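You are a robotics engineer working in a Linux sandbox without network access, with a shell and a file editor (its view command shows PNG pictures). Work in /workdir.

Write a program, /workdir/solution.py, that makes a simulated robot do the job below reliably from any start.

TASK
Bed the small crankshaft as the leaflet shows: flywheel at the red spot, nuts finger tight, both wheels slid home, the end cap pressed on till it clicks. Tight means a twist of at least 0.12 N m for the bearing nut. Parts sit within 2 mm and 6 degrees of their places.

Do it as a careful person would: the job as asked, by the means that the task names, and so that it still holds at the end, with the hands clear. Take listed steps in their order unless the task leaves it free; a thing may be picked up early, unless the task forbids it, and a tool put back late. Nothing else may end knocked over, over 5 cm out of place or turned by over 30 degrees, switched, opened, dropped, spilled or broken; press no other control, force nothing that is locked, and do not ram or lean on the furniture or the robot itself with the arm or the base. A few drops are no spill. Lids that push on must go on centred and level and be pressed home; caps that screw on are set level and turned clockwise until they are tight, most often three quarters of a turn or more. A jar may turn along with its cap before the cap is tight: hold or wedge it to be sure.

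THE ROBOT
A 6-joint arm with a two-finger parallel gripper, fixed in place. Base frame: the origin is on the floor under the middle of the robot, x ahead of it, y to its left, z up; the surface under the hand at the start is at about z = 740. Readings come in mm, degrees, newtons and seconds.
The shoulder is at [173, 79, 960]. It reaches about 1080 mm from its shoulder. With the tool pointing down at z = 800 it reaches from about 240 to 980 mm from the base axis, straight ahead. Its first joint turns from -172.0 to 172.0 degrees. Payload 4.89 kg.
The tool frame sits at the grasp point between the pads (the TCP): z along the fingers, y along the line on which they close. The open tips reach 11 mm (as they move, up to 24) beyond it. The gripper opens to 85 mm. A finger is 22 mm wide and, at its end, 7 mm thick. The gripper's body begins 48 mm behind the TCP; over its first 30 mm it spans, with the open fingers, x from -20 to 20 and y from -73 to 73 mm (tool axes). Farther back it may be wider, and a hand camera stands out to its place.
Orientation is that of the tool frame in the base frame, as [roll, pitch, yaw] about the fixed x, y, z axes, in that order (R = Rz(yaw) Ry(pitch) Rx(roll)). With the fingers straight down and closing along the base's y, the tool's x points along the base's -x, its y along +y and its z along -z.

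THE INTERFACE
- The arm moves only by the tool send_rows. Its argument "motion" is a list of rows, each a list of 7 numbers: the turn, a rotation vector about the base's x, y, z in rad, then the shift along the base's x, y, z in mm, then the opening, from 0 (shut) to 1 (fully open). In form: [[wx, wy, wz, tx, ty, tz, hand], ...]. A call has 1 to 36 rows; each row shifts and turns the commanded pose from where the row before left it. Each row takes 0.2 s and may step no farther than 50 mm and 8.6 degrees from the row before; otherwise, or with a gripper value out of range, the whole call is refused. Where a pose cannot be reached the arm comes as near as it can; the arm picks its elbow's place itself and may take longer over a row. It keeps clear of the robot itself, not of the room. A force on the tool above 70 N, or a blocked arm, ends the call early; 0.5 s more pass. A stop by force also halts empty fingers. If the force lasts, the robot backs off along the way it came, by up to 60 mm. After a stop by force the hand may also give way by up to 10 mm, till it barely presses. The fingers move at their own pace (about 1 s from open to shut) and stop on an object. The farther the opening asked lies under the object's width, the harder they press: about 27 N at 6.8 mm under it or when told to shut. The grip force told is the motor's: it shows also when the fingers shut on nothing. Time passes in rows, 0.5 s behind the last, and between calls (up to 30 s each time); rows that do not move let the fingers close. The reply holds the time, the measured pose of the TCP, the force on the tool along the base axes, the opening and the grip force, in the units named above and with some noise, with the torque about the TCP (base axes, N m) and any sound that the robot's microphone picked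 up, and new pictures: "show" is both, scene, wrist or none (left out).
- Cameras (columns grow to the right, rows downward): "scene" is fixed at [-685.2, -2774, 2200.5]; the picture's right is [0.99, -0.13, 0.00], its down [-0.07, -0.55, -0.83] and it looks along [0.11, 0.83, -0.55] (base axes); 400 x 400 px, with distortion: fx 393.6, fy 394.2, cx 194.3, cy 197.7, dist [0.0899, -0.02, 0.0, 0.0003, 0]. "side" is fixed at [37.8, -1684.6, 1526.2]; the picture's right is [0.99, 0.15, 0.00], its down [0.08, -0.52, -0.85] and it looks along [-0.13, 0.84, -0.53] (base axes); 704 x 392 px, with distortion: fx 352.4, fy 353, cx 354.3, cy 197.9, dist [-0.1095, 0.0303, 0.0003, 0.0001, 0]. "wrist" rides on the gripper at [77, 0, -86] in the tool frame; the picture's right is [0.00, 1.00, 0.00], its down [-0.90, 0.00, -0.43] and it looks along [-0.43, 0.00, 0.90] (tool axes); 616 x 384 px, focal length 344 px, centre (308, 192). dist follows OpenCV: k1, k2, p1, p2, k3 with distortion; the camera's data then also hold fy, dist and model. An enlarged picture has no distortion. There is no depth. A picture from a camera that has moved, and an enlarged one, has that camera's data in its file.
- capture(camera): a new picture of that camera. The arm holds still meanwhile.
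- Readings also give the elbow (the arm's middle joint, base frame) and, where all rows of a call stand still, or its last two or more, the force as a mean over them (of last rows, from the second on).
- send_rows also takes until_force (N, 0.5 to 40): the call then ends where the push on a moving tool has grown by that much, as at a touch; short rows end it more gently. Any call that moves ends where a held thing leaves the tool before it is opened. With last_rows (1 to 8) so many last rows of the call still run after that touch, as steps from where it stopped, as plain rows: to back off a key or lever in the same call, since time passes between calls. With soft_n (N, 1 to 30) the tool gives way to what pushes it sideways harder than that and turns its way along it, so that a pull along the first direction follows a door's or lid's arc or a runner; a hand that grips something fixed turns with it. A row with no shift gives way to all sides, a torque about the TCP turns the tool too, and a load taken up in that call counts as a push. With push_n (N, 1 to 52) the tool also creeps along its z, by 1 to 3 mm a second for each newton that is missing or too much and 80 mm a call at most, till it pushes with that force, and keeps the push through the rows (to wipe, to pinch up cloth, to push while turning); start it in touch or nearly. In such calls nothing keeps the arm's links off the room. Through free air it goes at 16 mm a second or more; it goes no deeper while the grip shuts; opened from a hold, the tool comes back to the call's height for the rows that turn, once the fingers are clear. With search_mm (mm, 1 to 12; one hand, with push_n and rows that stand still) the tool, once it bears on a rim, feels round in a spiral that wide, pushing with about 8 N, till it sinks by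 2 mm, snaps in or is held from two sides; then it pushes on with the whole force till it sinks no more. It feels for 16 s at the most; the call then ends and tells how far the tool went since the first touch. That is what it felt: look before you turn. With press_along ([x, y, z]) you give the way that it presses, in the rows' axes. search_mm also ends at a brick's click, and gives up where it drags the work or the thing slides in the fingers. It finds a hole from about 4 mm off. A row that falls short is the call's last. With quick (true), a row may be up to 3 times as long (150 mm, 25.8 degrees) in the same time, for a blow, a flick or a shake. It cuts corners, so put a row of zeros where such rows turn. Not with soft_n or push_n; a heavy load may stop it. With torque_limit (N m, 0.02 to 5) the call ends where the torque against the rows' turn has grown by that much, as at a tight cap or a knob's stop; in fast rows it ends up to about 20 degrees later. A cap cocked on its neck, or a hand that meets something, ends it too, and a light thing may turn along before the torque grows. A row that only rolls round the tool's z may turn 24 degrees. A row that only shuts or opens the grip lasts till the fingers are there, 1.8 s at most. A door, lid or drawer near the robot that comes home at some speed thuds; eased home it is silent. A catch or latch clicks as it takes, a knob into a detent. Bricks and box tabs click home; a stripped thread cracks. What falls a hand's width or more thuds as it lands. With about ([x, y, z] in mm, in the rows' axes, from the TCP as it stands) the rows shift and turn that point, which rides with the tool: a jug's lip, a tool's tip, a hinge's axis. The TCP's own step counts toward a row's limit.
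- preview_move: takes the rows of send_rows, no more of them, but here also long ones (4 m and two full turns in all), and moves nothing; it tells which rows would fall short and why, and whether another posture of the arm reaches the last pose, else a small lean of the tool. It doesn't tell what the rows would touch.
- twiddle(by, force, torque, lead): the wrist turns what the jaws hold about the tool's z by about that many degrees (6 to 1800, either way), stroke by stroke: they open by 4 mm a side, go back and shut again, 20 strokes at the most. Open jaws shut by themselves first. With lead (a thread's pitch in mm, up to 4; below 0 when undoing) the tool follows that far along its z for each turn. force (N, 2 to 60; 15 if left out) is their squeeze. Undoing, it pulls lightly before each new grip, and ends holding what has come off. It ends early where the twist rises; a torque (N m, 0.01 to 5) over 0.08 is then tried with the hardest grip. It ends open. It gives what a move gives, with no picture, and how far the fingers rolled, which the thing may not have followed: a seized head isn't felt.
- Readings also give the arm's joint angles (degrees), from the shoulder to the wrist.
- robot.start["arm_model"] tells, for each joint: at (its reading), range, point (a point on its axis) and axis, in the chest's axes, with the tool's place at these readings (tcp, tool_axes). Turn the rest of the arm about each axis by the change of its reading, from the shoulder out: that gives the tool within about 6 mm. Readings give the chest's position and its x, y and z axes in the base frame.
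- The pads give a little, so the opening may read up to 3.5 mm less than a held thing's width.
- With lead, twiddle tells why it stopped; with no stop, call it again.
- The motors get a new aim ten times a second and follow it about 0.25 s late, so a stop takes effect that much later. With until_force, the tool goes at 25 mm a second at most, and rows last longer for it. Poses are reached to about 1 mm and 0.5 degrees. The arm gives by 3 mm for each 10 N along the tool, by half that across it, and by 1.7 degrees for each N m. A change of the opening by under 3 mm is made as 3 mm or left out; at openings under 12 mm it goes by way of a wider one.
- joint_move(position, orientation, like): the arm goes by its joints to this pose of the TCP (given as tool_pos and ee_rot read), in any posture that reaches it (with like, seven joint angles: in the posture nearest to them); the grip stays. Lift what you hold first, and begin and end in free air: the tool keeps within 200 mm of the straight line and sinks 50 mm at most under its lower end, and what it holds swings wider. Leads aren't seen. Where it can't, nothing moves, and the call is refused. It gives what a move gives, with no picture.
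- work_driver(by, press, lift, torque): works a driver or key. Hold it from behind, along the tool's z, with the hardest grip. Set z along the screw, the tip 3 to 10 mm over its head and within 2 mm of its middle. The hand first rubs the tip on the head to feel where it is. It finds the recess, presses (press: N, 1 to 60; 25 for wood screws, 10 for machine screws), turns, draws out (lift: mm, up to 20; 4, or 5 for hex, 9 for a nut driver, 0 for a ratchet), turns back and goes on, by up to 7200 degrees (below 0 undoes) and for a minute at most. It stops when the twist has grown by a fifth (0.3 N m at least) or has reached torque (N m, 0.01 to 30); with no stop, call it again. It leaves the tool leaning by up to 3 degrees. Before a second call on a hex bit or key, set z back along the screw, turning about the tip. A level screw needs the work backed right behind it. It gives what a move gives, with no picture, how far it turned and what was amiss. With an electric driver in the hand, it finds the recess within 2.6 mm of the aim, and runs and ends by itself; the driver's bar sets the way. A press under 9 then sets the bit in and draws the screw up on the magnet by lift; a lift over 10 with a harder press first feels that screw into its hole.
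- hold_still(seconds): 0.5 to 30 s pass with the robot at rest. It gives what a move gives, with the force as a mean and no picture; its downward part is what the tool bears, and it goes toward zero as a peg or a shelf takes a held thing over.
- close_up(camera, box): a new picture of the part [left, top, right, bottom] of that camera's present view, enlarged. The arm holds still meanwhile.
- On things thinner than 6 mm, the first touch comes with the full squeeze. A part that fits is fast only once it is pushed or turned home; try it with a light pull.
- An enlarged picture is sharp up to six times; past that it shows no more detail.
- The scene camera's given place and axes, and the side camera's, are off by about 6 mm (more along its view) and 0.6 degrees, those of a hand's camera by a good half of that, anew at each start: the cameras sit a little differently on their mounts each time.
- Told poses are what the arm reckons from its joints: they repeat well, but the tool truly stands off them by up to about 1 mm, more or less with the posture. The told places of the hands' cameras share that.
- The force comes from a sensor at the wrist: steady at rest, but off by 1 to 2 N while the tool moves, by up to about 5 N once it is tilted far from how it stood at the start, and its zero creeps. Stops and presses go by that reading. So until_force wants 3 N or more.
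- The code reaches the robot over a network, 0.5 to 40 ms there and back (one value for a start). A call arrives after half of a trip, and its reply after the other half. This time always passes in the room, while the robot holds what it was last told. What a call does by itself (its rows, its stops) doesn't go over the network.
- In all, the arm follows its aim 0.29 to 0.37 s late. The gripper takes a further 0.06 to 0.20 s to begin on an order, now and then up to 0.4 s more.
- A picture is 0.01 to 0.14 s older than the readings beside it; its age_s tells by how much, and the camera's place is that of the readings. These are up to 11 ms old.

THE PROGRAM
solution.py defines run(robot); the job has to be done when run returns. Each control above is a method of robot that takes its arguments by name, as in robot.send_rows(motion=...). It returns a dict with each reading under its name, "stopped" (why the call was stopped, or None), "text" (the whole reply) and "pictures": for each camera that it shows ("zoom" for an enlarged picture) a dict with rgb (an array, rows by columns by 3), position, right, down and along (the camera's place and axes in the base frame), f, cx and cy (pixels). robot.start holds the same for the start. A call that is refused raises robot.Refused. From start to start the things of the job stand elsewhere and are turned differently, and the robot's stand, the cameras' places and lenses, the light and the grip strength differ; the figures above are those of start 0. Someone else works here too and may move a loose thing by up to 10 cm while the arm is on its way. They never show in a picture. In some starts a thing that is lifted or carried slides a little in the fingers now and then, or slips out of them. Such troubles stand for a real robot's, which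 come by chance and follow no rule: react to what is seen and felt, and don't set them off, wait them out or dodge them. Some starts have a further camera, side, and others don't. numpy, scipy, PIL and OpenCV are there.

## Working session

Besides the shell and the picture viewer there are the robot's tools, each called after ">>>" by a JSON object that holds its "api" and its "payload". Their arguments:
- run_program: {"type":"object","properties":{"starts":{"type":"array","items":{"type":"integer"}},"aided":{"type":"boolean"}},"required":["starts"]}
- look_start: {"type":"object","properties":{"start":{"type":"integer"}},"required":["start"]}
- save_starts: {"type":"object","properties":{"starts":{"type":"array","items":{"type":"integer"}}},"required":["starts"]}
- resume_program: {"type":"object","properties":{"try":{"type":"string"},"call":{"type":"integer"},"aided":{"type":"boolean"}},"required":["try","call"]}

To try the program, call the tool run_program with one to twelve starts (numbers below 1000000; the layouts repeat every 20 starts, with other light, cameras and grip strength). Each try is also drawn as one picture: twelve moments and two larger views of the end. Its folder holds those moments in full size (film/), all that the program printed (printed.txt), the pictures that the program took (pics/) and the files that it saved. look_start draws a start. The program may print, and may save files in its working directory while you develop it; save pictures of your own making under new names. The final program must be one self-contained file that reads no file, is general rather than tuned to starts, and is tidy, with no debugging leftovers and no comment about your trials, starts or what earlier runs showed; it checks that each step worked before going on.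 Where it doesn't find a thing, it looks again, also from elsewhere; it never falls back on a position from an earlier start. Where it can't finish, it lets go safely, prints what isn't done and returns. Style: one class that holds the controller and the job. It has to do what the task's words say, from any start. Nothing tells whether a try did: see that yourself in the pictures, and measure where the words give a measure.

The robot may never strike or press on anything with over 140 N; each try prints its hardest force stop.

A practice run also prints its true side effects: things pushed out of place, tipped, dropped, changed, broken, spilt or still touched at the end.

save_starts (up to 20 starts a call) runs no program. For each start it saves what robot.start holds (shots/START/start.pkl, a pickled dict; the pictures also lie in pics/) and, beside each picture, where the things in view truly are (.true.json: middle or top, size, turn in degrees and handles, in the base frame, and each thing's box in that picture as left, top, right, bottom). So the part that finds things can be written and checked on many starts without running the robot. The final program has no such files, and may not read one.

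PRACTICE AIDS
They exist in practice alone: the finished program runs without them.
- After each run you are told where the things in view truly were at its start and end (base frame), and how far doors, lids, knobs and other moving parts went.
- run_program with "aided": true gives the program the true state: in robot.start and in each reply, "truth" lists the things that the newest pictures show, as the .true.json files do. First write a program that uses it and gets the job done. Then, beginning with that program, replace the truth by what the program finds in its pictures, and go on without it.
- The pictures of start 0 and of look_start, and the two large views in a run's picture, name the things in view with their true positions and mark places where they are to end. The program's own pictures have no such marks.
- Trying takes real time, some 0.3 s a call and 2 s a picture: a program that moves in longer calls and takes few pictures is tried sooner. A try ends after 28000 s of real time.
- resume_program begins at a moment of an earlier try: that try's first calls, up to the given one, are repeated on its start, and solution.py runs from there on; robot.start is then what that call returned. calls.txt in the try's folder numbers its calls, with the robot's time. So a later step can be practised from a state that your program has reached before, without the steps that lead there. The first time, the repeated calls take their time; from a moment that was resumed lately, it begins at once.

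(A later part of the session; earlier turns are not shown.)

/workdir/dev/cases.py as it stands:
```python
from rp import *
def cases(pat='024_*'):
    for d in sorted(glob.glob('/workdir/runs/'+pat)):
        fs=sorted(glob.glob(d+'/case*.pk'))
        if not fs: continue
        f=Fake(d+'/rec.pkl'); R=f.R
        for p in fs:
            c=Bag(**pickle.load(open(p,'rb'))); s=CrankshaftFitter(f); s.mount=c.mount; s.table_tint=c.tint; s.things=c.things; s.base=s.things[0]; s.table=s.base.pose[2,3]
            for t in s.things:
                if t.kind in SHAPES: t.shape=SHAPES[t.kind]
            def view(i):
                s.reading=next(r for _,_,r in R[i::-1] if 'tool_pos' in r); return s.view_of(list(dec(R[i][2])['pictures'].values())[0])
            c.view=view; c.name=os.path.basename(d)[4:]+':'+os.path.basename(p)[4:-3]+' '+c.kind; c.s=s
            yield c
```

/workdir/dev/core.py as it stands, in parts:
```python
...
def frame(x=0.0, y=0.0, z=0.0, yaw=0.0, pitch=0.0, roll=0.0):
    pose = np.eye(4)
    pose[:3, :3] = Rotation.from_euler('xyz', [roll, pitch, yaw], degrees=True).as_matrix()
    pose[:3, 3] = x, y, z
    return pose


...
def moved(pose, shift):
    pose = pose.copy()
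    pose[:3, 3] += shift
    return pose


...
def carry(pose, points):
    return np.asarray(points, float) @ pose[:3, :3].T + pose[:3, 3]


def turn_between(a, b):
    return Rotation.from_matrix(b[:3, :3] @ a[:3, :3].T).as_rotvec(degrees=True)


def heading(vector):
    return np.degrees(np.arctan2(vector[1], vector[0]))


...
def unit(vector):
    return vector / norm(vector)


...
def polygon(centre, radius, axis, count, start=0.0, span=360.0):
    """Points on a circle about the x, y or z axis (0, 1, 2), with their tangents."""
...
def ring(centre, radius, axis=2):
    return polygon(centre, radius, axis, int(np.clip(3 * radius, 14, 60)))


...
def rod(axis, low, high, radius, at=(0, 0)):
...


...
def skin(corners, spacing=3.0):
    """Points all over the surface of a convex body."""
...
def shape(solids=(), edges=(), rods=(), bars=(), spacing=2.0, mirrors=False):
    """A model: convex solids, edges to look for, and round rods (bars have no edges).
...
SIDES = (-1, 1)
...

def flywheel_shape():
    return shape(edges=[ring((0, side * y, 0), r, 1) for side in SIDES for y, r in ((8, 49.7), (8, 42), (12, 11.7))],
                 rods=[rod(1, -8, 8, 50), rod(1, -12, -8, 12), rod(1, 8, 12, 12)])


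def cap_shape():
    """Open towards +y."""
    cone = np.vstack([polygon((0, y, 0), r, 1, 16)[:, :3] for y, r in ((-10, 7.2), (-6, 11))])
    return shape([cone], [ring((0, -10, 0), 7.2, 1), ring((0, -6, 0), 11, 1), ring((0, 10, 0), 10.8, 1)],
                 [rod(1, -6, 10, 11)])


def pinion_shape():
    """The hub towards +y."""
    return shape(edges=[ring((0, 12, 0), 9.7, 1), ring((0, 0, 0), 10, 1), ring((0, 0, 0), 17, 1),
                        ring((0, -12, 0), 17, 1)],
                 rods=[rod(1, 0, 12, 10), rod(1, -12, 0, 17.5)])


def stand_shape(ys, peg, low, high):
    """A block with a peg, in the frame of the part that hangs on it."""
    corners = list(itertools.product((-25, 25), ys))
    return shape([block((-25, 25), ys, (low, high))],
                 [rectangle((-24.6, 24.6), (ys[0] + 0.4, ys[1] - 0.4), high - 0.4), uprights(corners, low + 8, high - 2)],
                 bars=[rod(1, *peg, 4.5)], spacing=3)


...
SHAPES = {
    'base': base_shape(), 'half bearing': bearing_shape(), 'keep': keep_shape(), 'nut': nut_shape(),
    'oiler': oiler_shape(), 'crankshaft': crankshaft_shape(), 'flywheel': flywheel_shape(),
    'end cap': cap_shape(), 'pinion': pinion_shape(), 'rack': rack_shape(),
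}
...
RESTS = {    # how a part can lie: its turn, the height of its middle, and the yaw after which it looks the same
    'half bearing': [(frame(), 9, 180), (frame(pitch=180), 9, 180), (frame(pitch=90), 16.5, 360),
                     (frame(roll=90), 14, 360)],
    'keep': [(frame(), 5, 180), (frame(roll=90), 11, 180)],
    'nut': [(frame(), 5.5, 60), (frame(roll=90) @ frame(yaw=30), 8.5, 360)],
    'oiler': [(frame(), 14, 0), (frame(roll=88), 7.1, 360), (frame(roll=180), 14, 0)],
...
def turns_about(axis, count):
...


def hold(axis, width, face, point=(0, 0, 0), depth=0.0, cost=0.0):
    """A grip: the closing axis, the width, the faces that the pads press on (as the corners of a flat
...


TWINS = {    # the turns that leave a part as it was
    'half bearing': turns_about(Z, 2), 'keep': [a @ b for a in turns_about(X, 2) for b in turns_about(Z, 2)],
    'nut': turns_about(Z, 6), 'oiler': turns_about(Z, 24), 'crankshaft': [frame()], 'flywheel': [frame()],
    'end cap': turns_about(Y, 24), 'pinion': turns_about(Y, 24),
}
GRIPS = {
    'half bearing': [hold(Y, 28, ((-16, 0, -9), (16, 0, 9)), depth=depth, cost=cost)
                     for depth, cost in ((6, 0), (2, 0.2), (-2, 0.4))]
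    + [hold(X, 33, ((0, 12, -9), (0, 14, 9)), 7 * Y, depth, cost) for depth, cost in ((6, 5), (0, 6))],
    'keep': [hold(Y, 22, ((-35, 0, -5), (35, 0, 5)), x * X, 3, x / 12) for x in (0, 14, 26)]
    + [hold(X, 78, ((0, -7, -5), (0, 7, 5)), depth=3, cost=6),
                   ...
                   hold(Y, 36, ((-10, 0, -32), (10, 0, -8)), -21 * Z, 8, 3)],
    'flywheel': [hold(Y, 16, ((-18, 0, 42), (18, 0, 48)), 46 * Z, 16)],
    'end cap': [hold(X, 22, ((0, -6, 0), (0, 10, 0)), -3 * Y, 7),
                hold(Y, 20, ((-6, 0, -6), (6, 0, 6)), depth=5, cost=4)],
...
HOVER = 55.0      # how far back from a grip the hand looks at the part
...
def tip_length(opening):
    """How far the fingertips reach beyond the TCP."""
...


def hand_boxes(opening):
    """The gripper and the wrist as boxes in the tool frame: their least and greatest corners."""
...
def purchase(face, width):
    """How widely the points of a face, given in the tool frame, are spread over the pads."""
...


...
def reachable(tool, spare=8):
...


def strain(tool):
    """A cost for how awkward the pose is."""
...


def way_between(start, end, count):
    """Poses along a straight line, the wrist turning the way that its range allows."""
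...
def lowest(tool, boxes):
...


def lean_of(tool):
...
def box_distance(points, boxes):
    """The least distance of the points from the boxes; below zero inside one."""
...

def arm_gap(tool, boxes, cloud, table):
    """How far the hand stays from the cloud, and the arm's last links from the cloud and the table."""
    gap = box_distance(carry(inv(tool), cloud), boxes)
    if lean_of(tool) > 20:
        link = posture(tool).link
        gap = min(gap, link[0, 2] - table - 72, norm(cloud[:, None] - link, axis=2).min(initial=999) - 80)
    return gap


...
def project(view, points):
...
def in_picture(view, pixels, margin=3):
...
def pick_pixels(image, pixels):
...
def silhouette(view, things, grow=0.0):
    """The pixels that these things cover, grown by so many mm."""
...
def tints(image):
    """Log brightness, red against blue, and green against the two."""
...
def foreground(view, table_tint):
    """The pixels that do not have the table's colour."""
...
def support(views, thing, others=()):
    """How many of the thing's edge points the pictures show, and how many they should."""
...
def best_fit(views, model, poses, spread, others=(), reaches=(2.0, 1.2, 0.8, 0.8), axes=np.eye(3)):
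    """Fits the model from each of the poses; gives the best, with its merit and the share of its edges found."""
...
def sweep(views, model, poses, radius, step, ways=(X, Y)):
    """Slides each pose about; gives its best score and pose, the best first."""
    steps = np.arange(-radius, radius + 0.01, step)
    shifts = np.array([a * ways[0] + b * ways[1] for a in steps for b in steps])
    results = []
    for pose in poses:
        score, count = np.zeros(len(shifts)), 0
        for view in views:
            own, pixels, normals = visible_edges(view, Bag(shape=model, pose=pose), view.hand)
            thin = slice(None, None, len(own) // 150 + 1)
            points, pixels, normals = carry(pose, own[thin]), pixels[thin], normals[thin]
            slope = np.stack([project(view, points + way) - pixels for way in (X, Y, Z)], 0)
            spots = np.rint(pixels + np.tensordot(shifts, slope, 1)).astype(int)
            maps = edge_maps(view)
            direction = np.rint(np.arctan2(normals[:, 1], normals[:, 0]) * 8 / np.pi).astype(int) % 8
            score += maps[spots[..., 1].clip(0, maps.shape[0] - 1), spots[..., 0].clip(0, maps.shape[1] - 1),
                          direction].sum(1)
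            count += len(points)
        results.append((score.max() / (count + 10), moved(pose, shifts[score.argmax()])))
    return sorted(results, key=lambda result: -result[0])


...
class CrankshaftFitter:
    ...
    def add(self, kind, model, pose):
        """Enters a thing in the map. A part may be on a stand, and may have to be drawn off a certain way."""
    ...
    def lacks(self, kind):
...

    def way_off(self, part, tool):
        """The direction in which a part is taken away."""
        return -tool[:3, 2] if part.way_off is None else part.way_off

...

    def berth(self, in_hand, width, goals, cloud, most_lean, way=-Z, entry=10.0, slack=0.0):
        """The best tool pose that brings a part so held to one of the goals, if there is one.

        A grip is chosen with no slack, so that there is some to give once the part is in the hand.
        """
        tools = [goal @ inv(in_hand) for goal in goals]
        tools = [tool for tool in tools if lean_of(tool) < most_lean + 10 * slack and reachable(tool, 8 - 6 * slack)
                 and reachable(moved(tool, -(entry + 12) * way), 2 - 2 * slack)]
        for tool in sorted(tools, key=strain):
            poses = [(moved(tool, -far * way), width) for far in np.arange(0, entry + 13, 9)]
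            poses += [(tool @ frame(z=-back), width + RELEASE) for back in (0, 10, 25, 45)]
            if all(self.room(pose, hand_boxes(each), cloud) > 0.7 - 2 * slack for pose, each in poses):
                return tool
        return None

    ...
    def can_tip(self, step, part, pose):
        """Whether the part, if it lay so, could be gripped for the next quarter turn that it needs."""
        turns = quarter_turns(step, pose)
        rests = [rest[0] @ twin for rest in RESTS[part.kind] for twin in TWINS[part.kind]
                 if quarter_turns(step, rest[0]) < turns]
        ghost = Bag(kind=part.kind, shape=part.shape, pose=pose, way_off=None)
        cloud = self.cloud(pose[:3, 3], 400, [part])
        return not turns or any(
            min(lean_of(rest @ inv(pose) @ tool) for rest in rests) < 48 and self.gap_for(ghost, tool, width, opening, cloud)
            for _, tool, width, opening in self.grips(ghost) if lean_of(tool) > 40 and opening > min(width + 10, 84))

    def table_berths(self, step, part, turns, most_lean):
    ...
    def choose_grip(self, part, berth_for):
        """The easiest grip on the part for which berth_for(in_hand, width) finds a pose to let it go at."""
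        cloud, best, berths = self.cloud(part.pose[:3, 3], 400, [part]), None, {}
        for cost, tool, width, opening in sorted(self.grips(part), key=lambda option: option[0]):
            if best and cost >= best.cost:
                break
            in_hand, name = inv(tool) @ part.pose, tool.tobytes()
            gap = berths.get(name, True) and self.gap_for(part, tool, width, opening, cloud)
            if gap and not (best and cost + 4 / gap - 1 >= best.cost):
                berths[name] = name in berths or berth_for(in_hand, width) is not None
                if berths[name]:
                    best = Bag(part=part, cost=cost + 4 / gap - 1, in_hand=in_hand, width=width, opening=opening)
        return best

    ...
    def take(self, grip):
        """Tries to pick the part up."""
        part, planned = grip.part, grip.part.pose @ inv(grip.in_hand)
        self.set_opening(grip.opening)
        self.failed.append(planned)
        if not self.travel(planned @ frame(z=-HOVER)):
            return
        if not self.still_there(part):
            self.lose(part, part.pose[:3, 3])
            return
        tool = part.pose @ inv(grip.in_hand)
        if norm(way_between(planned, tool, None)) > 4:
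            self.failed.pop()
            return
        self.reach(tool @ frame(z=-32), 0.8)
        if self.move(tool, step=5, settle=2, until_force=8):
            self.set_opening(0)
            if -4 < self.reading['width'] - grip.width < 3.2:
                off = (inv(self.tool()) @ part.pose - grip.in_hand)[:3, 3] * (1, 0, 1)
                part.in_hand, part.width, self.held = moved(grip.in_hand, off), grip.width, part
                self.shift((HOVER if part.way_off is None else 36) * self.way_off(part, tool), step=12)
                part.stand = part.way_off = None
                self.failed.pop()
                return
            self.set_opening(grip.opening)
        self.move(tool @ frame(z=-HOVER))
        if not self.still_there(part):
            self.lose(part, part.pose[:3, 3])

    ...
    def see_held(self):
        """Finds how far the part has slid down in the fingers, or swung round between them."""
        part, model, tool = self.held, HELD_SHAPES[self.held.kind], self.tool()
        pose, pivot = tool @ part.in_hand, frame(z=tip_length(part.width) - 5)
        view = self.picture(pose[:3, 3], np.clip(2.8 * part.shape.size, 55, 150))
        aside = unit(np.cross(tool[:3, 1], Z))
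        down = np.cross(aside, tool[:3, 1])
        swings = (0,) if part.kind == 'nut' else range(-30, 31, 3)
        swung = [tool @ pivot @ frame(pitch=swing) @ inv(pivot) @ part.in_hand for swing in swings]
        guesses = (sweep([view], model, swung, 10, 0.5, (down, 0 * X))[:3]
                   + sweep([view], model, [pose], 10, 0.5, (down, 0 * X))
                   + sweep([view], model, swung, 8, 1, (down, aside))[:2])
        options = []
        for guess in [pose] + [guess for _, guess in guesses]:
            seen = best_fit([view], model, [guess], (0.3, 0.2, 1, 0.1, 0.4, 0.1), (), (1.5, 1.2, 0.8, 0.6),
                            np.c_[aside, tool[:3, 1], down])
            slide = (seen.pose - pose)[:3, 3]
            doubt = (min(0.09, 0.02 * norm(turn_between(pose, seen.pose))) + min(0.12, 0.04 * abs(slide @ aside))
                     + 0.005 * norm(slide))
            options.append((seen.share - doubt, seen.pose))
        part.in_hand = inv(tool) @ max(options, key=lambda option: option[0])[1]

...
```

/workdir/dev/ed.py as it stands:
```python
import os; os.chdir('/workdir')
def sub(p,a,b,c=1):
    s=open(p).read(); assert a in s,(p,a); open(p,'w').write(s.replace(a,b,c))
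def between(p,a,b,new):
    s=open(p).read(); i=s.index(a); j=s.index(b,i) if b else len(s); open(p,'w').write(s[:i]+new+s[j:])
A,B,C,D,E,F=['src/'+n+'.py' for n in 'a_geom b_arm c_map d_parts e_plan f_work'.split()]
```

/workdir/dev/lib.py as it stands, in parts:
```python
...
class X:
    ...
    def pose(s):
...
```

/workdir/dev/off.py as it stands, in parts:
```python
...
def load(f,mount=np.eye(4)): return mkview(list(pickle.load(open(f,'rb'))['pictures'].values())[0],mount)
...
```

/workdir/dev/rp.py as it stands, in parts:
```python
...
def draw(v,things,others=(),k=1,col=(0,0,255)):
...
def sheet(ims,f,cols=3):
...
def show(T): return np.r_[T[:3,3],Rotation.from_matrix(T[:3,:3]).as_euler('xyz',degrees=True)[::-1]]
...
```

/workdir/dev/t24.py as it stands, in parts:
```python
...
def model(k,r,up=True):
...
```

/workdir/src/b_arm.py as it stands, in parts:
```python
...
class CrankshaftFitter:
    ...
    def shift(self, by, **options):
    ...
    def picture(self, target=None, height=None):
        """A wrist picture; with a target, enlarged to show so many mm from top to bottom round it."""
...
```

View /workdir/dev/a.png

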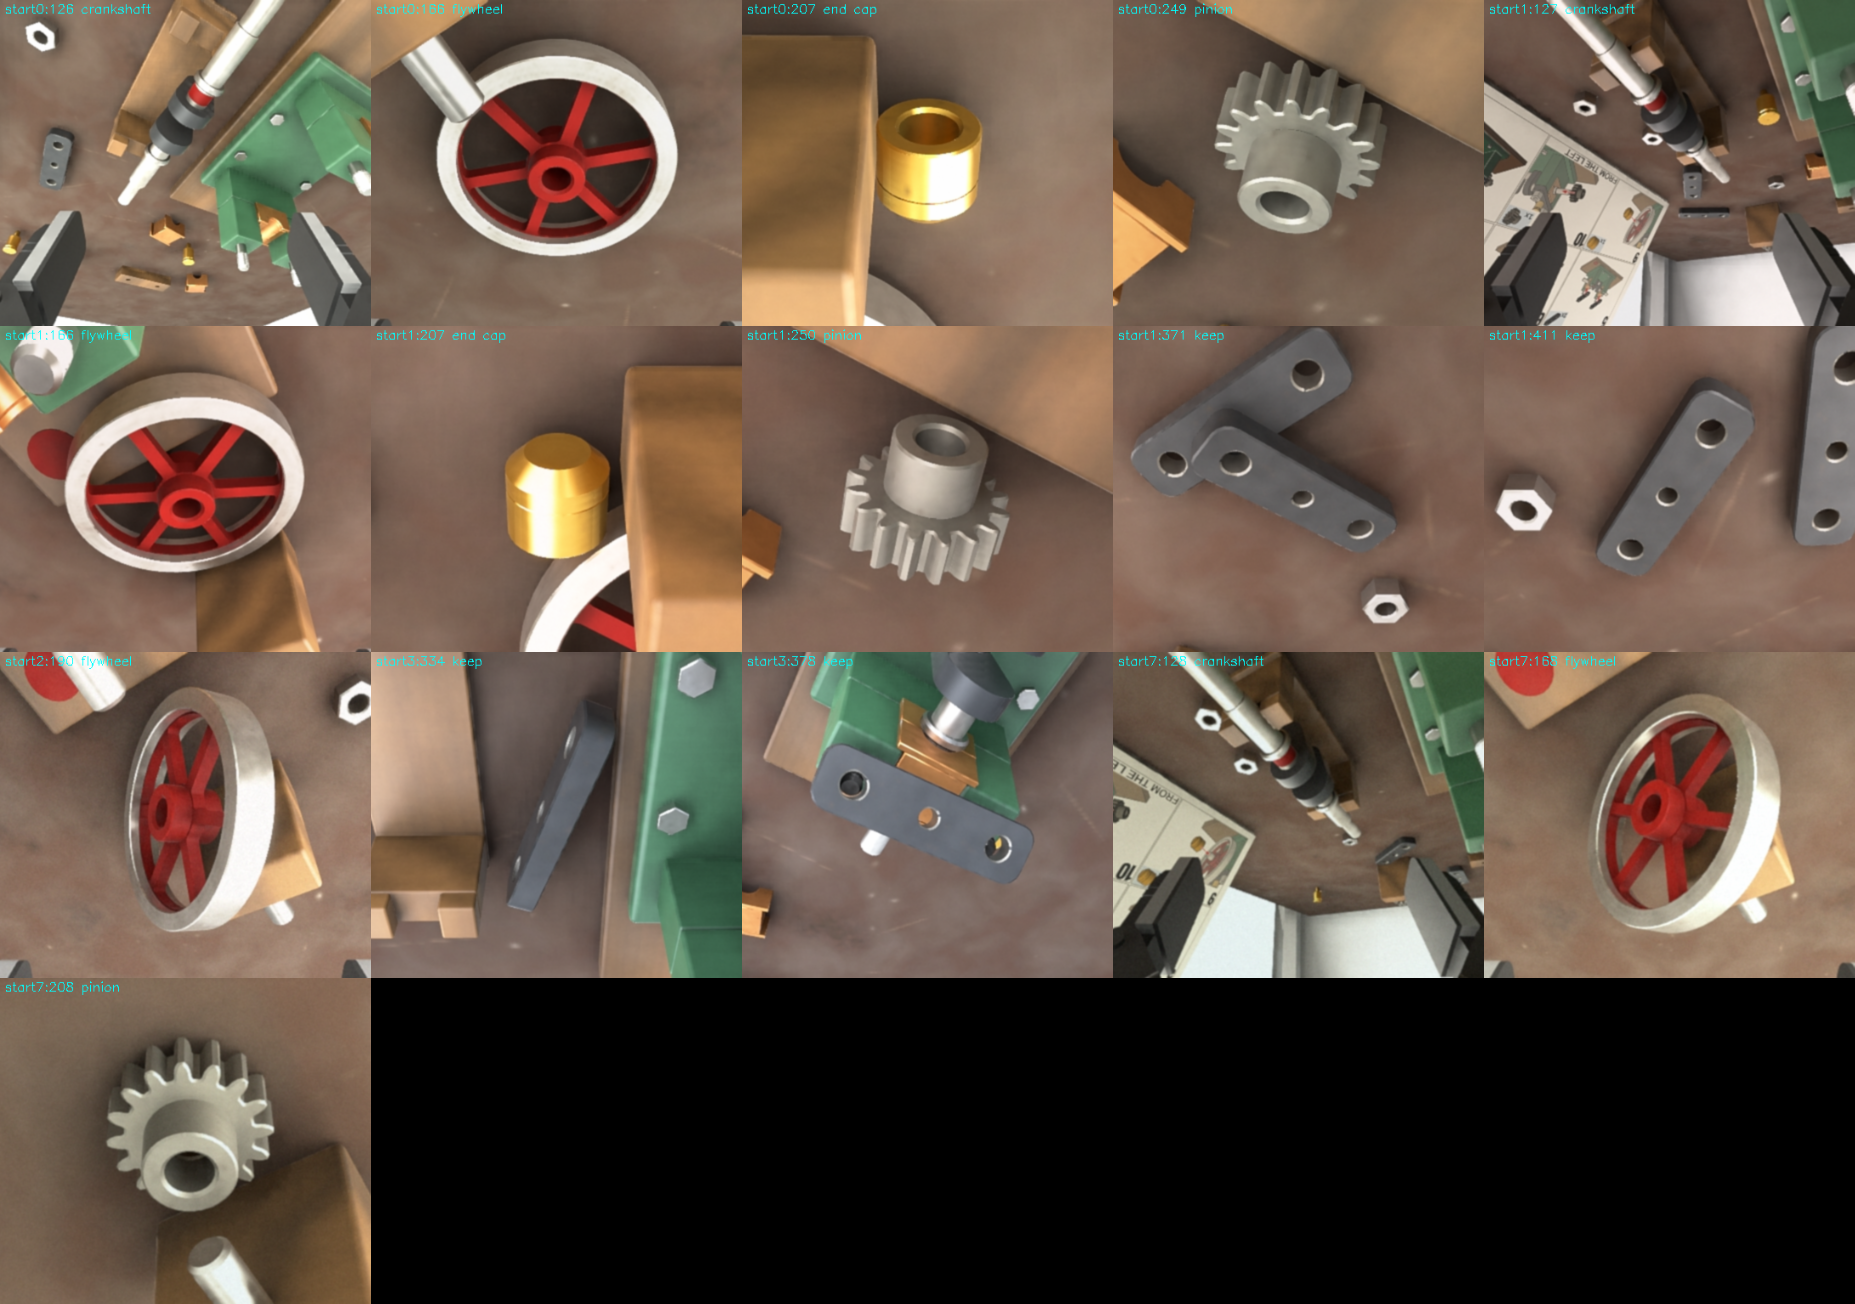

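```bash
cd /workdir/dev && python - <<'E'
exec(open('ed.py').read())
between(A,'def flywheel_shape','def stand_shape','''def flywheel_shape():
    """The spokes count as a full web."""
    inner, outer = (polygon((0, 0, 0), radius, 1, 18)[:, :3] for radius in (42, 50.4))
    rim = [np.array([circle[k - step] + 8 * side * Y for circle in (inner, outer) for step in (0, 1) for side in SIDES])
           for k in range(18)]
    edges = [ring((0, side * y, 0), r, 1) for side in SIDES for y, r in ((8, 49.7), (8, 42), (12, 11.7), (12, 6.3))]
    wheel = shape(edges=edges, rods=[rod(1, -8, 8, 50), rod(1, -12, -8, 12), rod(1, 8, 12, 12)])
    wheel.skin = shape(rim, bars=[rod(1, -3.5, 3.5, 42), rod(1, -12, 12, 12)]).skin
    return wheel


def cap_shape():
    """Open towards +y."""
    cone = np.vstack([polygon((0, y, 0), r, 1, 16)[:, :3] for y, r in ((-10, 7.2), (-6, 11))])
    return shape([cone], [ring((0, y, 0), r, 1) for y, r in ((-10, 7.2), (-6, 11), (10, 10.8), (10, 6.5))],
                 [rod(1, -6, 10, 11)])


def pinion_shape():
    """The hub towards +y."""
    return shape(edges=[ring((0, y, 0), r, 1) for y, r in ((12, 9.7), (12, 5.3), (0, 10), (0, 17), (-12, 17), (-12, 5.3))],
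                 rods=[rod(1, 0, 12, 10), rod(1, -12, 0, 17.5)])


''')
sub(A,"""    shifts = np.array([a * ways[0] + b * ways[1] for a in steps for b in steps])
""","""    shifts = np.array(list(itertools.product(steps, repeat=len(ways)))) @ ways
""")
sub(A,"steps = np.arange(-radius, radius + 0.01, step)","steps = np.arange(-radius, radius + 0.01, step)")
s=open(F).read().replace("(down, 0 * X)","(down,)"); open(F,'w').write(s)
open(A,'a').write('''

def shrunk(view, factor):
    """The view with a smaller picture."""
    image = cv2.resize(view.image, None, fx=factor, fy=factor, interpolation=cv2.INTER_AREA)
    return Bag(image=image, maps=None, pose=view.pose, f=view.f * factor, centre=(view.centre + 0.5) * factor - 0.5,
               hand=view.hand)


def differences(old, new):
    """The pixels at which a picture differs from an older one from the same place."""
    lens = np.array([[new.f, 0, new.centre[0]], [0, new.f, new.centre[1]], [0, 0, 1]])
    warp = lens @ new.pose[:3, :3].T @ old.pose[:3, :3] @ inv(lens)
    before = cv2.warpPerspective(old.image, warp, new.image.shape[1::-1], borderMode=cv2.BORDER_REPLICATE)
    before, after = tints(before), tints(new.image)
    after -= np.median((after - before).reshape(-1, 3), axis=0)
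    beyond = np.maximum(after - cv2.dilate(before, None), cv2.erode(before, None) - after)
    return (beyond > (0.22, 0.16, 0.06)).any(-1)


def depths(view, things):
    """How far from the camera these things are at each pixel."""
    points = np.vstack([carry(thing.pose, thing.shape.skin) for thing in things])
    pixels, depth = project(view, points), np.full(view.image.shape[:2], 1e4, np.float32)
    inside = in_picture(view, pixels, 0)
    np.minimum.at(depth, tuple(np.rint(pixels[inside]).astype(int).T[::-1]), carry(inv(view.pose), points[inside])[:, 2])
    return cv2.erode(depth, np.ones((5, 5), np.uint8))


def any_pose(views, model, points, others, count):
    """The model as it best fits the views, turned any way, about where these points fill space."""
    middle, scale = points.mean(0), max(0.6, 20 / model.size)
    turns = Rotation.random(200000, random_state=0).as_matrix()
    unlike = turns @ np.cov(model.skin.T) @ turns.transpose(0, 2, 1) - np.cov(points.T)
    unlike = norm(unlike[:, :2], axis=(1, 2))
    poses = np.tile(frame(), (count, 1, 1))
    poses[:, :3, :3] = np.resize(turns[unlike < 1.2 * unlike.min() + 120], (count, 3, 3))
    poses[:, :3, 3] = middle - poses[:, :3, :3] @ model.skin.mean(0)
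    small = [shrunk(view, min(1, scale * norm(view.pose[:3, 3] - middle) / view.f)) for view in views]
    guesses = sweep(small, model, poses, 5 + 0.12 * model.size, 2 / scale, (X, Y, Z))[:40]
    rough = [best_fit(small, model, [pose], (4, 4, 4, 8, 8, 8), others, np.array([3, 3, 2, 2]) / scale) for _, pose in guesses]
    poses = [thing.pose for thing in sorted(rough, key=lambda thing: -thing.merit)[:10]]
    return best_fit(views, model, poses, (2, 2, 2, 4, 4, 4), others, (3, 2, 1.5, 1.2, 0.8, 0.8))
''')
open(D,'a').write('''
    def novelties(self, pairs):
        """The points of each piece of space that is filled by something that the map lacks.

        pairs are the first views of the table, each with a new one from the same place.
        """
        grid = np.stack(np.meshgrid(*(np.arange(*span, 4.0) for span in ((-380, 420), (-560, 620), (3, 132))),
                                    indexing='ij'), -1)
        cells = carry(self.base.pose, grid)
        parts = [thing for thing in self.things if thing.kind in TWINS]
        fixtures = [thing for thing in self.things if thing.kind in ('base', 'stand', 'rack', 'leaflet')]
        seen, filled = np.zeros((2, *grid.shape[:3]), np.int8)
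        for old, view in pairs:
            was = silhouette(view, self.first_parts, 3)
            blind = was & silhouette(view, fixtures, 2) | silhouette(view, parts + view.hand, 2.5)
            new = foreground(view, self.table_tint) & (differences(old, view) | was) & ~blind
            new = ndimage.binary_dilation(ndimage.binary_opening(new, np.ones((2, 2))), iterations=2)
            pixels = project(view, cells)
            shown = in_picture(view, pixels) & pick_pixels(new | ~blind, pixels)
            shown &= carry(inv(view.pose), cells)[..., 2] < pick_pixels(depths(view, fixtures), pixels) + 2
            seen += shown
            filled += shown & pick_pixels(new, pixels)
        filled = (filled >= 2) & (filled > 0.75 * seen)
        labels, count = ndimage.label(ndimage.binary_dilation(filled), np.ones((3, 3, 3)))
        cells, labels = cells[filled], labels[filled]
        return [cells[labels == k] for k in np.nonzero(np.bincount(labels) >= 10)[0]]
''')
E
cat > t26.py <<'E'
from cases import *
out={}
for c in cases():
    s=c.s; s.first_parts=[Bag(shape=SHAPES[k],pose=p) for k,p in c.old]
    olds=[c.view(i) for i in c.first]; news=[c.view(i) for i in c.calls]
    pairs=[(min(olds,key=lambda o:norm(o.pose-v.pose)),v) for v in news]
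    t0=time.time(); N=s.novelties(pairs); T=np.array(c.truth['centre']); N.sort(key=lambda p:norm(p.mean(0)-T))
    out[c.name]=N
    print(c.name,len(pairs),'%.0fs'%(time.time()-t0),len(N),'|',(N[0].mean(0)-T).round(),len(N[0]),np.ptp(N[0],axis=0).round(),'| others',[len(p) for p in N[1:]],flush=True)
pickle.dump(out,open('blobs.pk','wb'))
E
python t26.py
```

```text
start0:126 crankshaft 9 2s 1 | [-4. -1. 21.] 2351 [ 40. 200. 128.] | others []
start0:166 flywheel 9 2s 2 | [-3.  3. 33.] 6681 [104. 108. 128.] | others [2319]
start0:207 end cap 9 2s 2 | [-40. -70.  36.] 7283 [104. 148. 128.] | others [2382]
start0:249 pinion 9 2s 3 | [ 0. -1.  4.] 576 [36. 36. 56.] | others [2314, 7412]
start1:127 crankshaft 9 2s 5 | [ 9. 16. 13.] 29 [16. 12. 52.] | others [45, 594, 446, 34]
start1:166 flywheel 9 2s 9 | [-4.  5. 26.] 5982 [104. 112. 128.] | others [250, 89, 18, 591, 29, 23, 30, 471]
start1:207 end cap 9 2s 8 | [-40.  52.  34.] 6655 [104. 128. 128.] | others [276, 20, 38, 614, 95, 99, 466]
start1:250 pinion 9 2s 9 | [-1.  1.  7.] 448 [36. 32. 60.] | others [451, 75, 88, 602, 6518, 32, 261, 18]
start1:289 half bearing 9 2s 11 | [-1. -2.  9.] 629 [44. 40. 56.] | others [486, 453, 29, 24, 91, 624, 6547, 33, 279, 14]
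start1:331 half bearing 9 2s 11 | [-0.  4. 24.] 84 [24. 20. 36.] | others [477, 448, 48, 592, 6855, 37, 260, 22, 10, 638]
start1:371 keep 9 2s 12 | [-12.   0.   5.] 683 [60. 28. 44.] | others [466, 46, 445, 94, 71, 617, 639, 90, 30, 6869, 19]
start1:411 keep 9 2s 14 | [27. -7. 14.] 1893 [120.  80.  84.] | others [481, 59, 488, 20, 29, 71, 621, 621, 82, 30, 6631, 248, 16]
start1:448 nut 9 2s 15 | [-0. -1.  8.] 128 [20. 20. 32.] | others [1864, 470, 54, 441, 638, 75, 98, 13, 619, 91, 30, 6563, 246, 15]
start1:487 oiler 9 2s 16 | [ 0. -3.  5.] 198 [20. 36. 32.] | others [502, 84, 647, 122, 458, 81, 54, 37, 46, 6467, 1847, 593, 251, 37, 17]
start2:190 flywheel 9 2s 7 | [1. 2. 0.] 3054 [ 57.  96. 116.] | others [13, 1217, 11, 24, 180, 29]
start3:252 half bearing 9 2s 4 | [17.  5. 12.] 1328 [79. 54. 60.] | others [128, 9291, 15]
start3:294 half bearing 9 2s 4 | [ 81. -89. -21.] 9480 [226. 210. 128.] | others [191, 1306, 14]
start3:334 keep 9 2s 10 | [-1.  1. 12.] 700 [42. 74. 72.] | others [58, 53, 55, 9505, 1341, 102, 12, 16, 33]
start3:378 keep 9 2s 7 | [70. 49.  5.] 12 [ 6.  8. 28.] | others [10498, 692, 54, 62, 1312, 18]
start3:421 nut 9 2s 8 | [ 22.   7. -49.] 10815 [226. 210. 128.] | others [15, 80, 15, 75, 698, 40, 1310]
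start3:460 oiler 9 2s 10 | [ 1. -4. 11.] 276 [25. 28. 48.] | others [1328, 694, 10510, 41, 120, 29, 118, 17, 14]
start4:319 half bearing 9 2s 8 | [-23. -50. -31.] 1442 [ 36.  76. 108.] | others [37, 43, 28, 149, 343, 565, 6945]
start7:128 crankshaft 9 2s 2 | [  1. -62.  14.] 765 [ 32. 124.  92.] | others [486]
start7:168 flywheel 9 2s 3 | [ 2. -1.  2.] 3214 [ 92.  64. 128.] | others [736, 520]
start7:208 pinion 9 2s 5 | [-6. -3. 27.] 705 [ 44.  40. 124.] | others [504, 762, 3121, 15]
start7:249 half bearing 9 2s 7 | [ -1. -11.  22.] 37 [16. 12. 52.] | others [28, 3131, 773, 22, 486, 704]
```

```bash
cd /workdir/dev && python - <<'E'
exec(open('ed.py').read())
between(A,'def any_pose',None,'''def any_pose(views, model, points, others, count):
    """The model as it best fits the views, turned any way, at the bottom of the space that these points fill."""
    hull = model.corners[ConvexHull(model.corners).vertices] - model.skin.mean(0)
    ways = polygon((0, 0, 0), 1, 2, 8, span=180)[:, :3]
    turns = Rotation.random(100000, random_state=0).as_matrix()
    unlike = norm([np.ptp(way @ turns @ hull.T, axis=1) - np.ptp(points @ way) for way in ways], axis=0)
    poses = np.tile(frame(*points.mean(0)[:2], points[:, 2].min()), (count, 1, 1))
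    poses[:, :3, :3] = np.resize(turns[unlike < 1.2 * unlike.min() + 25], (count, 3, 3))
    poses[:, :3, 3] -= poses[:, :3, :3] @ model.skin.mean(0) + np.outer((poses[:, 2, :3] @ hull.T).min(1), Z)
    scale = max(0.6, 20 / model.size)
    small = [shrunk(view, min(1, scale * norm(view.pose[:3, 3] - poses[0, :3, 3]) / view.f)) for view in views]
    guesses = sweep(small, model, poses, 5 + 0.12 * model.size, 2 / scale, (X, Y, Z))[:40]
    rough = [best_fit(small, model, [pose], (4, 4, 4, 8, 8, 8), others, np.array([3, 3, 2, 2]) / scale) for _, pose in guesses]
    poses = [thing.pose for thing in sorted(rough, key=lambda thing: -thing.merit)[:10]]
    return best_fit(views, model, poses, (2, 2, 2, 4, 4, 4), others, (3, 2, 1.5, 1.2, 0.8, 0.8))
''')
E
cat > t27.py <<'E'
from cases import *
B=pickle.load(open('blobs.pk','rb')); ims=[]; res={}
for k,c in enumerate(cases()):
    if k%2!=int(sys.argv[1]): continue
    s=c.s; V=[c.view(i) for i in c.near]; t0=time.time()
    others=[t for t in s.things if t.kind!='unknown']
    t=any_pose(V,SHAPES[c.kind],B[c.name][0],others,3000 if len(TWINS[c.kind])<5 and c.kind!='flywheel' else 800)
    print(c.name,'%.0fs'%(time.time()-t0),'share %.2f merit %.0f'%(t.share,t.merit),support(V,t,others),(t.pose[:3,3]-c.truth['centre']).round(1),show(t.pose)[3:].round(),c.truth['tilt'],flush=True)
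    res[c.name]=t.pose
    im=draw(V[1],[t],others)[:,90:526].copy(); cv2.putText(im,c.name,(5,15),0,.5,(0,255,255)); ims.append(cv2.resize(im,None,fx=.8,fy=.8))
sheet(ims,f'a{sys.argv[1]}.png',5); pickle.dump(res,open(f'res{sys.argv[1]}.pk','wb'))
E
(OMP_NUM_THREADS=1 python t27.py 0 > o0.txt 2>&1 & OMP_NUM_THREADS=1 python t27.py 1 > o1.txt 2>&1; wait); sort o0.txt o1.txt
```

```text
start0:126 crankshaft 32s share 0.86 merit 375 (np.int64(474), 550) [2.1 2.9 9.2] [-1.  7. -0.] 90
start0:166 flywheel 5s share 0.82 merit 354 (np.int64(497), 607) [-0.3 -0.1 -0.2] [ 22.   0. -91.] 180
start0:207 end cap 2s share 0.58 merit 4 (np.int64(7), 9) [-43.4 -71.6   6.3] [-46. -11. 136.] 90
start0:249 pinion 5s share 0.68 merit 126 (np.int64(317), 464) [ 0.8  0.  -0.3] [59. 17. 79.] 21
start1:127 crankshaft 26s share 0.35 merit -132 (np.int64(92), 264) [14.   5.8 69.8] [126.   1.  93.] 90
start1:166 flywheel 6s share 0.88 merit 462 (np.int64(560), 635) [-0.5  0.1 -0.4] [37. -6. 98.] 11
start1:207 end cap 3s share 0.58 merit 1 (np.int64(14), 24) [-50.5  47.4   0.4] [46. 47. 56.] 90
start1:250 pinion 5s share 0.67 merit 94 (np.int64(259), 386) [-0.2 -0.3 -0.3] [-165.  -37.    5.] 90
start1:289 half bearing 10s share 0.94 merit 292 (np.int64(317), 336) [-0.1  0.2 -0.6] [  19.   -0. -180.] 180
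start1:331 half bearing 10s share 0.47 merit -70 (np.int64(159), 335) [ 5.9 -1.4 17.6] [  8. -66.  80.] 180
start1:371 keep 6s share 0.40 merit -108 (np.int64(119), 294) [-9.  -5.3  4.6] [-24. -35. -55.] 10
start1:411 keep 6s share 0.40 merit -108 (np.int64(117), 290) [38.  -9.4 15.1] [  85.  -33. -124.] 0
start1:448 nut 2s share 1.00 merit 114 (np.int64(114), 114) [-0.2  0.4 -0.2] [-91.   0.   1.] 0
start1:487 oiler 4s share 0.76 merit 87 (np.int64(149), 197) [ 0.   0.2 -0.2] [ 25. -73.  69.] 87
start2:190 flywheel 6s share 0.82 merit 363 (np.int64(505), 614) [-0.4 -0.3  0.2] [94. 27. 24.] 111
start3:252 half bearing 9s share 0.42 merit -92 (np.int64(117), 278) [19.9  4.9 27. ] [ 95.  48. 140.] 180
start3:294 half bearing 8s share 0.00 merit 0 (np.int64(0), 0) [ 86.3 -91.3 -61.2] [  -3.   30. -154.] 180
start3:334 keep 7s share 0.40 merit -109 (np.int64(115), 287) [ 7.  -4.5  1.9] [114.  -0.  70.] 90
start3:378 keep 5s share 0.43 merit -20 (np.int64(28), 65) [61.5 57.5 38.6] [72. 78. 10.] 30
start3:421 nut 1s share 0.00 merit 0 (np.int64(0), 0) [ 27.6  13.3 -97.8] [ -49.   47. -112.] 0
start3:460 oiler 4s share 0.84 merit 120 (np.int64(158), 187) [-0.  -0.5  0.2] [36. 65. 82.] 87
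start4:319 half bearing 9s share 0.62 merit 14 (np.int64(69), 111) [-25.3 -60.  -42.5] [ 75. -73. 105.] 180
start7:128 crankshaft 28s share 0.33 merit -150 (np.int64(91), 276) [ -4.4 -50.2  43.7] [-72.  31. 112.] 90
start7:168 flywheel 6s share 0.81 merit 326 (np.int64(462), 567) [ 0.1 -0.3  0.3] [53. 55. 39.] 111
start7:208 pinion 5s share 0.74 merit 174 (np.int64(323), 438) [1.2 0.  0.3] [114.  -0.  91.] 0
start7:249 half bearing 10s share 0.96 merit 253 (np.int64(266), 276) [ 0.4 -0.5  0.3] [ -1.   0. 180.] 180
```

```bash
cd /workdir/dev && python - <<'E'
exec(open('ed.py').read())
between(A,'def any_pose',None,'''def likely_poses(kind, points):
    """Poses of a part, turned any way that suits the ground plan of the space that these points fill.

    They come in lots: one for the bottom of that space, then one for each of its fullest pieces.
    """
    model, count = SHAPES[kind], 3000 if len(TWINS[kind]) < 5 else 800
    centre = model.skin.mean(0)
    hull = model.corners[ConvexHull(model.corners).vertices] - centre
    lying = [(frame(yaw=yaw) @ turn)[:3, :3] for turn, _, period in RESTS[kind] for yaw in range(0, period or 1, 4)]
    turns = np.vstack([lying, Rotation.random(100000, random_state=0).as_matrix()])
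    unlike = norm([np.ptp(way @ turns @ hull.T, axis=1) - np.ptp(points @ way)
                   for way in polygon((0, 0, 0), 1, 2, 8, span=180)[:, :3]], axis=0)
    turns = turns[unlike < 1.2 * unlike.min() + 25][:count]
    bottom = np.r_[points.mean(0)[:2], points[:, 2].min()] - np.outer((turns[:, 2] @ hull.T).min(1), Z)
    pieces = np.round((points - bottom.mean(0)) / (8 + 0.2 * model.size))
    names, sizes = np.unique(pieces, axis=0, return_counts=True)
    for middle in [bottom] + [points[(pieces == names[k]).all(1)].mean(0) for k in np.argsort(-sizes)[:9]]:
        poses = np.tile(frame(), (len(turns), 1, 1))
        poses[:, :3, :3], poses[:, :3, 3] = turns, middle - turns @ centre
        yield poses


def coarse_to_fine(views, model, poses, others):
    """The best fit of the model from these rough poses, which are sifted in smaller pictures first."""
    scale = max(0.6, 20 / model.size)
    small = [shrunk(view, min(1, scale * norm((view.pose - poses[0])[:3, 3]) / view.f)) for view in views]
    rough = [best_fit(small, model, [pose], (4, 4, 4, 8, 8, 8), others, np.array([3, 3, 2, 2]) / scale)
             for _, pose in sweep(small, model, poses, 6 + 0.12 * model.size, 2 / scale, (X, Y, Z))[:40]]
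    poses = [thing.pose for thing in sorted(rough, key=lambda thing: -thing.merit)[:10]]
    return best_fit(views, model, poses, (2, 2, 2, 4, 4, 4), others, (3, 2, 1.5, 1.2, 0.8, 0.8))
''')
sub(A,"'crankshaft': [frame()], 'flywheel': [frame()],\n","'crankshaft': [frame()],\n    'flywheel': [a @ b for a in turns_about(Z, 2) for b in turns_about(Y, 24)],\n")
sub(A,"x * X, 3, x / 12) for x","x * X, 3) for x")
sub(A,"46 * Z, 16)],","46 * Z, 16)]\n    + [hold(X, 24, ((0, 4, 0), (0, 12, 0)), y * Y, cost=3) for y in (5, 9.5, 13, 14.5)],")
sub(A,'''def arm_gap(''','''def overlap(model, pose, cloud):
    """How deep the cloud reaches into the model at that pose."""
    points = carry(inv(pose), cloud)
    points = points[((points > model.corners.min(0)) & (points < model.corners.max(0))).all(1)]
    return max((-(points @ planes[:, :3].T + planes[:, 3]).max(1)).max(initial=0) for planes in model.faces)


def arm_gap(''')

between(E,"    def way_off(","    def berth(",'''    def ways_out(self, part, cloud):
        """The shifts that best take a part clear of the cloud, so that it can go straight up from there."""
        if part.way_off is not None:
            return [36 * part.way_off]
        cloud = cloud[norm((cloud - part.pose[:3, 3])[:, :2], axis=1) < part.shape.size + 70]
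        ways, rubs = [HOVER * Z], []
        ways += [far * frame(yaw=heading(part.pose[:2, 1]) + yaw, pitch=-rise)[:3, 0]
                 for rise, far in ((50, 55), (5, 36), (5, 70)) for yaw in range(0, 360, 45)]
        for way in ways:
            path = [far * unit(way) for far in np.arange(3, norm(way), 4)] + [way + up * Z for up in range(0, 100, 6)]
            rubs.append(sum(max(0, overlap(part.shape, moved(part.pose, shift), cloud) - 1.5) for shift in path))
            if rubs == [0]:
                break
        return [way for way, rub in zip(ways, rubs) if rub < min(rubs) + 1][:6]

    def grips(self, part):
        """Ways to close on the part as it lies: cost, tool pose, width and the opening to come with."""
        known = set()
        for grip, twin, side in itertools.product(GRIPS[part.kind], TWINS[part.kind], SIDES):
            across, spot = side * (part.pose @ twin)[:3, :3] @ grip.axis, carry(part.pose @ twin, grip.point)
            name = tuple(np.round(np.r_[across, spot, grip.depth, grip.width], 2))
            most_level = np.abs(part.pose[2, :3] @ np.array(TWINS[part.kind])[:, :3, :3] @ grip.axis).min()
            if abs(across[2]) > min(0.6, most_level + 0.13) or name in known:
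                continue
            known.add(name)
            down = unit(across * across[2] - Z)
            upright, face = frame(*spot), carry(part.pose @ twin, grip.face)
            upright[:3, :3] = np.c_[np.cross(across, down), across, down]
            lever = abs((spot - part.pose[:3, 3]) @ upright[:3, 0])
            for lean in np.arange(-60, 61, 7.5):
                leaning = upright @ frame(pitch=lean) @ frame(z=grip.depth - tip_length(grip.width))
                lift = max(0, self.table + 1.5 - lowest(leaning, hand_boxes(grip.width)))
                if lift > 9 or not reachable(leaning):
                    continue
                blind = 0 if part.way_off is None else max(0, -leaning[:3, 0] @ part.way_off)
                again = sum(norm(way_between(leaning, other, None)) < 12 for other in self.failed)
                for aside in (0, -4, 4, -8, 8):
                    tool = moved(leaning, lift * Z + aside * upright[:3, 0])
                    firmness = purchase(carry(inv(tool), face), grip.width)
                    effort = grip.cost + lever / 12 + strain(leaning) + 3 * blind + 1.5 * again + abs(aside) / 3
                    for margin, more in ((12, 0), (8, 1.2), (5, 3)) if firmness > 1.3 else ():
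                        yield effort + more + max(0, 3 - firmness), tool, grip.width, min(grip.width + margin, 85)

    def least_gap(self, poses, opening, cloud):
        """How far, up to 4 mm, the hand stays clear of the cloud at these poses; 0 if it comes too near."""
        least, boxes = 4.0, hand_boxes(opening)
        for pose in poses:
            least = min(least, arm_gap(pose, boxes, cloud, self.table))
            if least < 0.8:
                return 0.0
        return least

    def gap_for(self, part, tool, width, opening, cloud, ways):
        """How far the hand stays clear as it comes to the part and goes off with it, and by which of the ways."""
        hover = tool @ frame(z=-HOVER)
        way_in = [tool @ frame(z=-back) for back in (0, 8, 18, 35)] + [moved(hover, up * Z) for up in (0, 30, 60)]
        own = carry(part.pose, part.shape.skin)
        if not reachable(hover, 2) or any(box_distance(carry(inv(pose), own), hand_boxes(opening)) < 1 for pose in way_in):
            return 0.0, None
        coming = self.least_gap(way_in, opening, cloud)
        for way in ways if coming else ():
            way_out = [moved(tool, share * way) for share in (0, 0.15, 0.35, 0.65, 1)] + [moved(tool, way + 30 * Z)]
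            going = reachable(way_out[-2], 2) and self.least_gap(way_out, width, cloud)
            if going:
                return min(coming, going), way
        return 0.0, None

''')
sub(E,'''            min(lean_of(rest @ inv(pose) @ tool) for rest in rests) < 48 and self.gap_for(ghost, tool, width, opening, cloud)
''','''            min(lean_of(rest @ inv(pose) @ tool) for rest in rests) < 48
            and self.gap_for(ghost, tool, width, opening, cloud, [HOVER * Z])[0]
''')
sub(E,'''        for cost, tool, width, opening in sorted(self.grips(part)''','''        ways = self.ways_out(part, cloud)
        for cost, tool, width, opening in sorted(self.grips(part)''')
sub(E,"gap = berths.get(name, True) and self.gap_for(part, tool, width, opening, cloud)","gap, way = self.gap_for(part, tool, width, opening, cloud, ways) if berths.get(name, True) else (0, None)")
sub(E,"width=width, opening=opening)","width=width, opening=opening,\n                               way_out=way)")
sub(F,"self.shift((HOVER if part.way_off is None else 36) * self.way_off(part, tool), step=12)","self.shift(grip.way_out, step=12)")
E
cat > t27.py <<'E'
from cases import *
B=pickle.load(open('blobs.pk','rb')); ims=[]; res={}
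for k,c in enumerate(cases()):
    if k%2!=int(sys.argv[1]): continue
    s=c.s; V=[c.view(i) for i in c.near]; t0=time.time(); pts=B[c.name][0]
    others=[t for t in s.things if t.kind!='unknown']
    T=np.array(c.truth['centre'])
    if c.name in('start1:127 crankshaft','start7:128 crankshaft'): pts=carry([t for t in s.things if t.kind=='stand'][0].pose,SHAPES[c.kind].skin)
    elif len(pts)>5000 and c.kind!='flywheel': pts=pts[norm((pts-T)[:,:2],axis=1)<35]
    if not len(pts): continue
    for lot,poses in enumerate(likely_poses(c.kind,pts)):
        t=coarse_to_fine(V,SHAPES[c.kind],poses,others)
        if t.share>.6 and t.merit>40: res[c.name]=t.pose; break
    print(c.name,lot,'%.0fs'%(time.time()-t0),'share %.2f merit %.0f'%(t.share,t.merit),(t.pose[:3,3]-T).round(1),show(t.pose)[3:].round(),c.truth['tilt'],flush=True)
pickle.dump(res,open(f'res{sys.argv[1]}.pk','wb'))
E
(OMP_NUM_THREADS=1 python t27.py 0 > o0.txt 2>&1 & OMP_NUM_THREADS=1 python t27.py 1 > o1.txt 2>&1; wait); sort o0.txt o1.txt
```

```text
start0:126 crankshaft 0 27s share 0.86 merit 373 [2.1 2.9 9.2] [-1.  7. -0.] 90
start0:166 flywheel 0 6s share 0.82 merit 360 [-0.3 -0.2 -0.2] [-63.  -1. -90.] 180
start0:207 end cap 0 5s share 0.89 merit 167 [-0.  -0.3  0.5] [-176.  -84.  174.] 90
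start0:249 pinion 0 5s share 0.70 merit 144 [ 0.8  0.2 -0.4] [-17.  -7.  72.] 21
start1:127 crankshaft 0 14s share 0.88 merit 356 [-1.2  2.4  8.5] [-0. -9.  0.] 90
start1:166 flywheel 0 6s share 0.88 merit 461 [-0.5  0.1 -0.4] [ -7.   2. -80.] 11
start1:207 end cap 2 12s share 0.89 merit 183 [-0.3  0.2 -0.2] [-0.  0. -0.] 90
start1:250 pinion 0 5s share 0.68 merit 106 [-0.2 -0.5 -0.3] [ 22. -39. 175.] 90
start1:289 half bearing 0 11s share 0.94 merit 292 [-0.1  0.2 -0.6] [  19.   -0. -180.] 180
start1:331 half bearing 2 33s share 0.90 merit 201 [-0.1 -0.  -0.4] [ 180.    0. -179.] 180
start1:371 keep 9 69s share 0.41 merit -102 [-9.  -5.3  4.6] [ 156.   35. -125.] 10
start1:411 keep 1 13s share 0.79 merit 157 [-0.5  0.6 -0.5] [-150.   -0.   -1.] 0
start1:448 nut 0 2s share 1.00 merit 114 [-0.2  0.3 -0.1] [29. -1. -0.] 0
start1:487 oiler 0 4s share 0.79 merit 100 [-0.  -0.3 -0. ] [-177.  -60.  -87.] 87
start2:190 flywheel 0 8s share 0.82 merit 364 [-0.4 -0.3  0.2] [80. -8. 21.] 111
start3:252 half bearing 1 20s share 0.94 merit 284 [-0.3  0.5 -0. ] [  58.   -1. -180.] 180
start3:294 half bearing 2 39s share 0.98 merit 46 [ 16.4  -2.9 -39. ] [-67.  75. 159.] 180
start3:334 keep 9 82s share 0.39 merit -117 [ 9.2 -9.5  1.9] [-66.  -0. -70.] 90
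start3:378 keep 2 19s share 0.22 merit -79 [ 81.2  58.4 -13.6] [56. 74.  8.] 30
start3:421 nut 9 17s share 0.42 merit 4 [ -3.7  10.5 -70.9] [143.  50. -84.] 0
start3:460 oiler 0 5s share 0.84 merit 118 [-0.  -0.5  0.2] [-127.   71.  -79.] 87
start4:319 half bearing 9 104s share 0.51 merit -12 [-25.5 -45.  -43.9] [-90.   1.  85.] 180
start7:128 crankshaft 0 17s share 0.88 merit 353 [-0.5  2.1  9.4] [ 0.  8. -0.] 90
start7:168 flywheel 0 8s share 0.81 merit 321 [ 0.1 -0.3  0.3] [53. 55. 39.] 111
start7:208 pinion 0 5s share 0.72 merit 155 [1.2 0.  0.2] [98. -0. 91.] 0
start7:249 half bearing 0 13s share 0.97 merit 254 [ 0.4 -0.5  0.3] [ -0.   0. 180.] 180
```

```bash
cd /workdir/dev && cat > t28.py <<'E'
from cases import *
B=pickle.load(open('blobs.pk','rb')); ims=[]
for c in cases():
    if c.name not in('start3:334 keep','start1:371 keep'): continue
    s=c.s; V=[c.view(i) for i in c.near]; T=np.array(c.truth['centre']); others=[t for t in s.things if t.kind!='unknown']
    P=[frame(*T,c.truth['yaw']+a,p,r) for a in(0,90) for p in (-10,0,10) for r in(0,90)]
    t=best_fit(V,SHAPES['keep'],P,(2,2,2,4,4,4),others,(3,2,1.5,1.2,.8,.8)); print(c.name,t.share,t.merit,show(t.pose),T,B[c.name][0].mean(0),B[c.name][0][:,2].min())
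    ims+=[draw(v,[t],others) for v in V]
    for poses in likely_poses('keep',B[c.name][0]):
        print(len(poses),min(min(norm(turn_between(p@w,t.pose)) for w in TWINS['keep']) for p in poses),(poses[:,:3,3].mean(0)-T).round()); 
sheet(ims,'a.png',3)
E
python t28.py
```

```text
start1:371 keep 0.8496732026143791 200.2 [813.32  36.59 750.8   -7.77  -9.18  -2.07] [814.  37. 752.] [802.36  37.28 757.1 ] 742.4743596253795
3000 25.009412280469853 [-12.   0.  24.]
3000 25.009412280469853 [-12.   1.   8.]
3000 25.009412280469853 [-27.   1.   8.]
3000 25.009412280469853 [4. 1. 8.]
3000 25.009412280469853 [-28.   1.  -6.]
3000 25.009412280469853 [-12.   1.  -6.]
3000 25.009412280469853 [ 4.  1. -6.]
3000 25.009412280469853 [-11.  -2.  23.]
3000 25.009412280469853 [-27.  -0.  22.]
3000 25.009412280469853 [ 3. -2. 23.]
start3:334 keep 0.5719298245614035 4.400000000000006 [667.56 301.51 750.76 114.33   0.21  90.53] [667. 301. 751.] [665.73 302.39 762.74] 742.9439881237341
3000 1.7702390056684003 [-1.  1. 14.]
3000 1.7702390056684003 [-1.  1. 14.]
3000 1.7702390056684003 [-1.  1. -2.]
3000 1.7702390056684003 [ 14. -29.  -2.]
3000 1.7702390056684003 [-4. 16. -2.]
3000 1.7702390056684003 [-4. 16. 14.]
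3000 1.7702390056684003 [ 12. -29.  12.]
3000 1.7702390056684003 [-3.  1. 29.]
3000 1.7702390056684003 [-14.  32.  -2.]
3000 1.7702390056684003 [ 10. -16.  14.]
```

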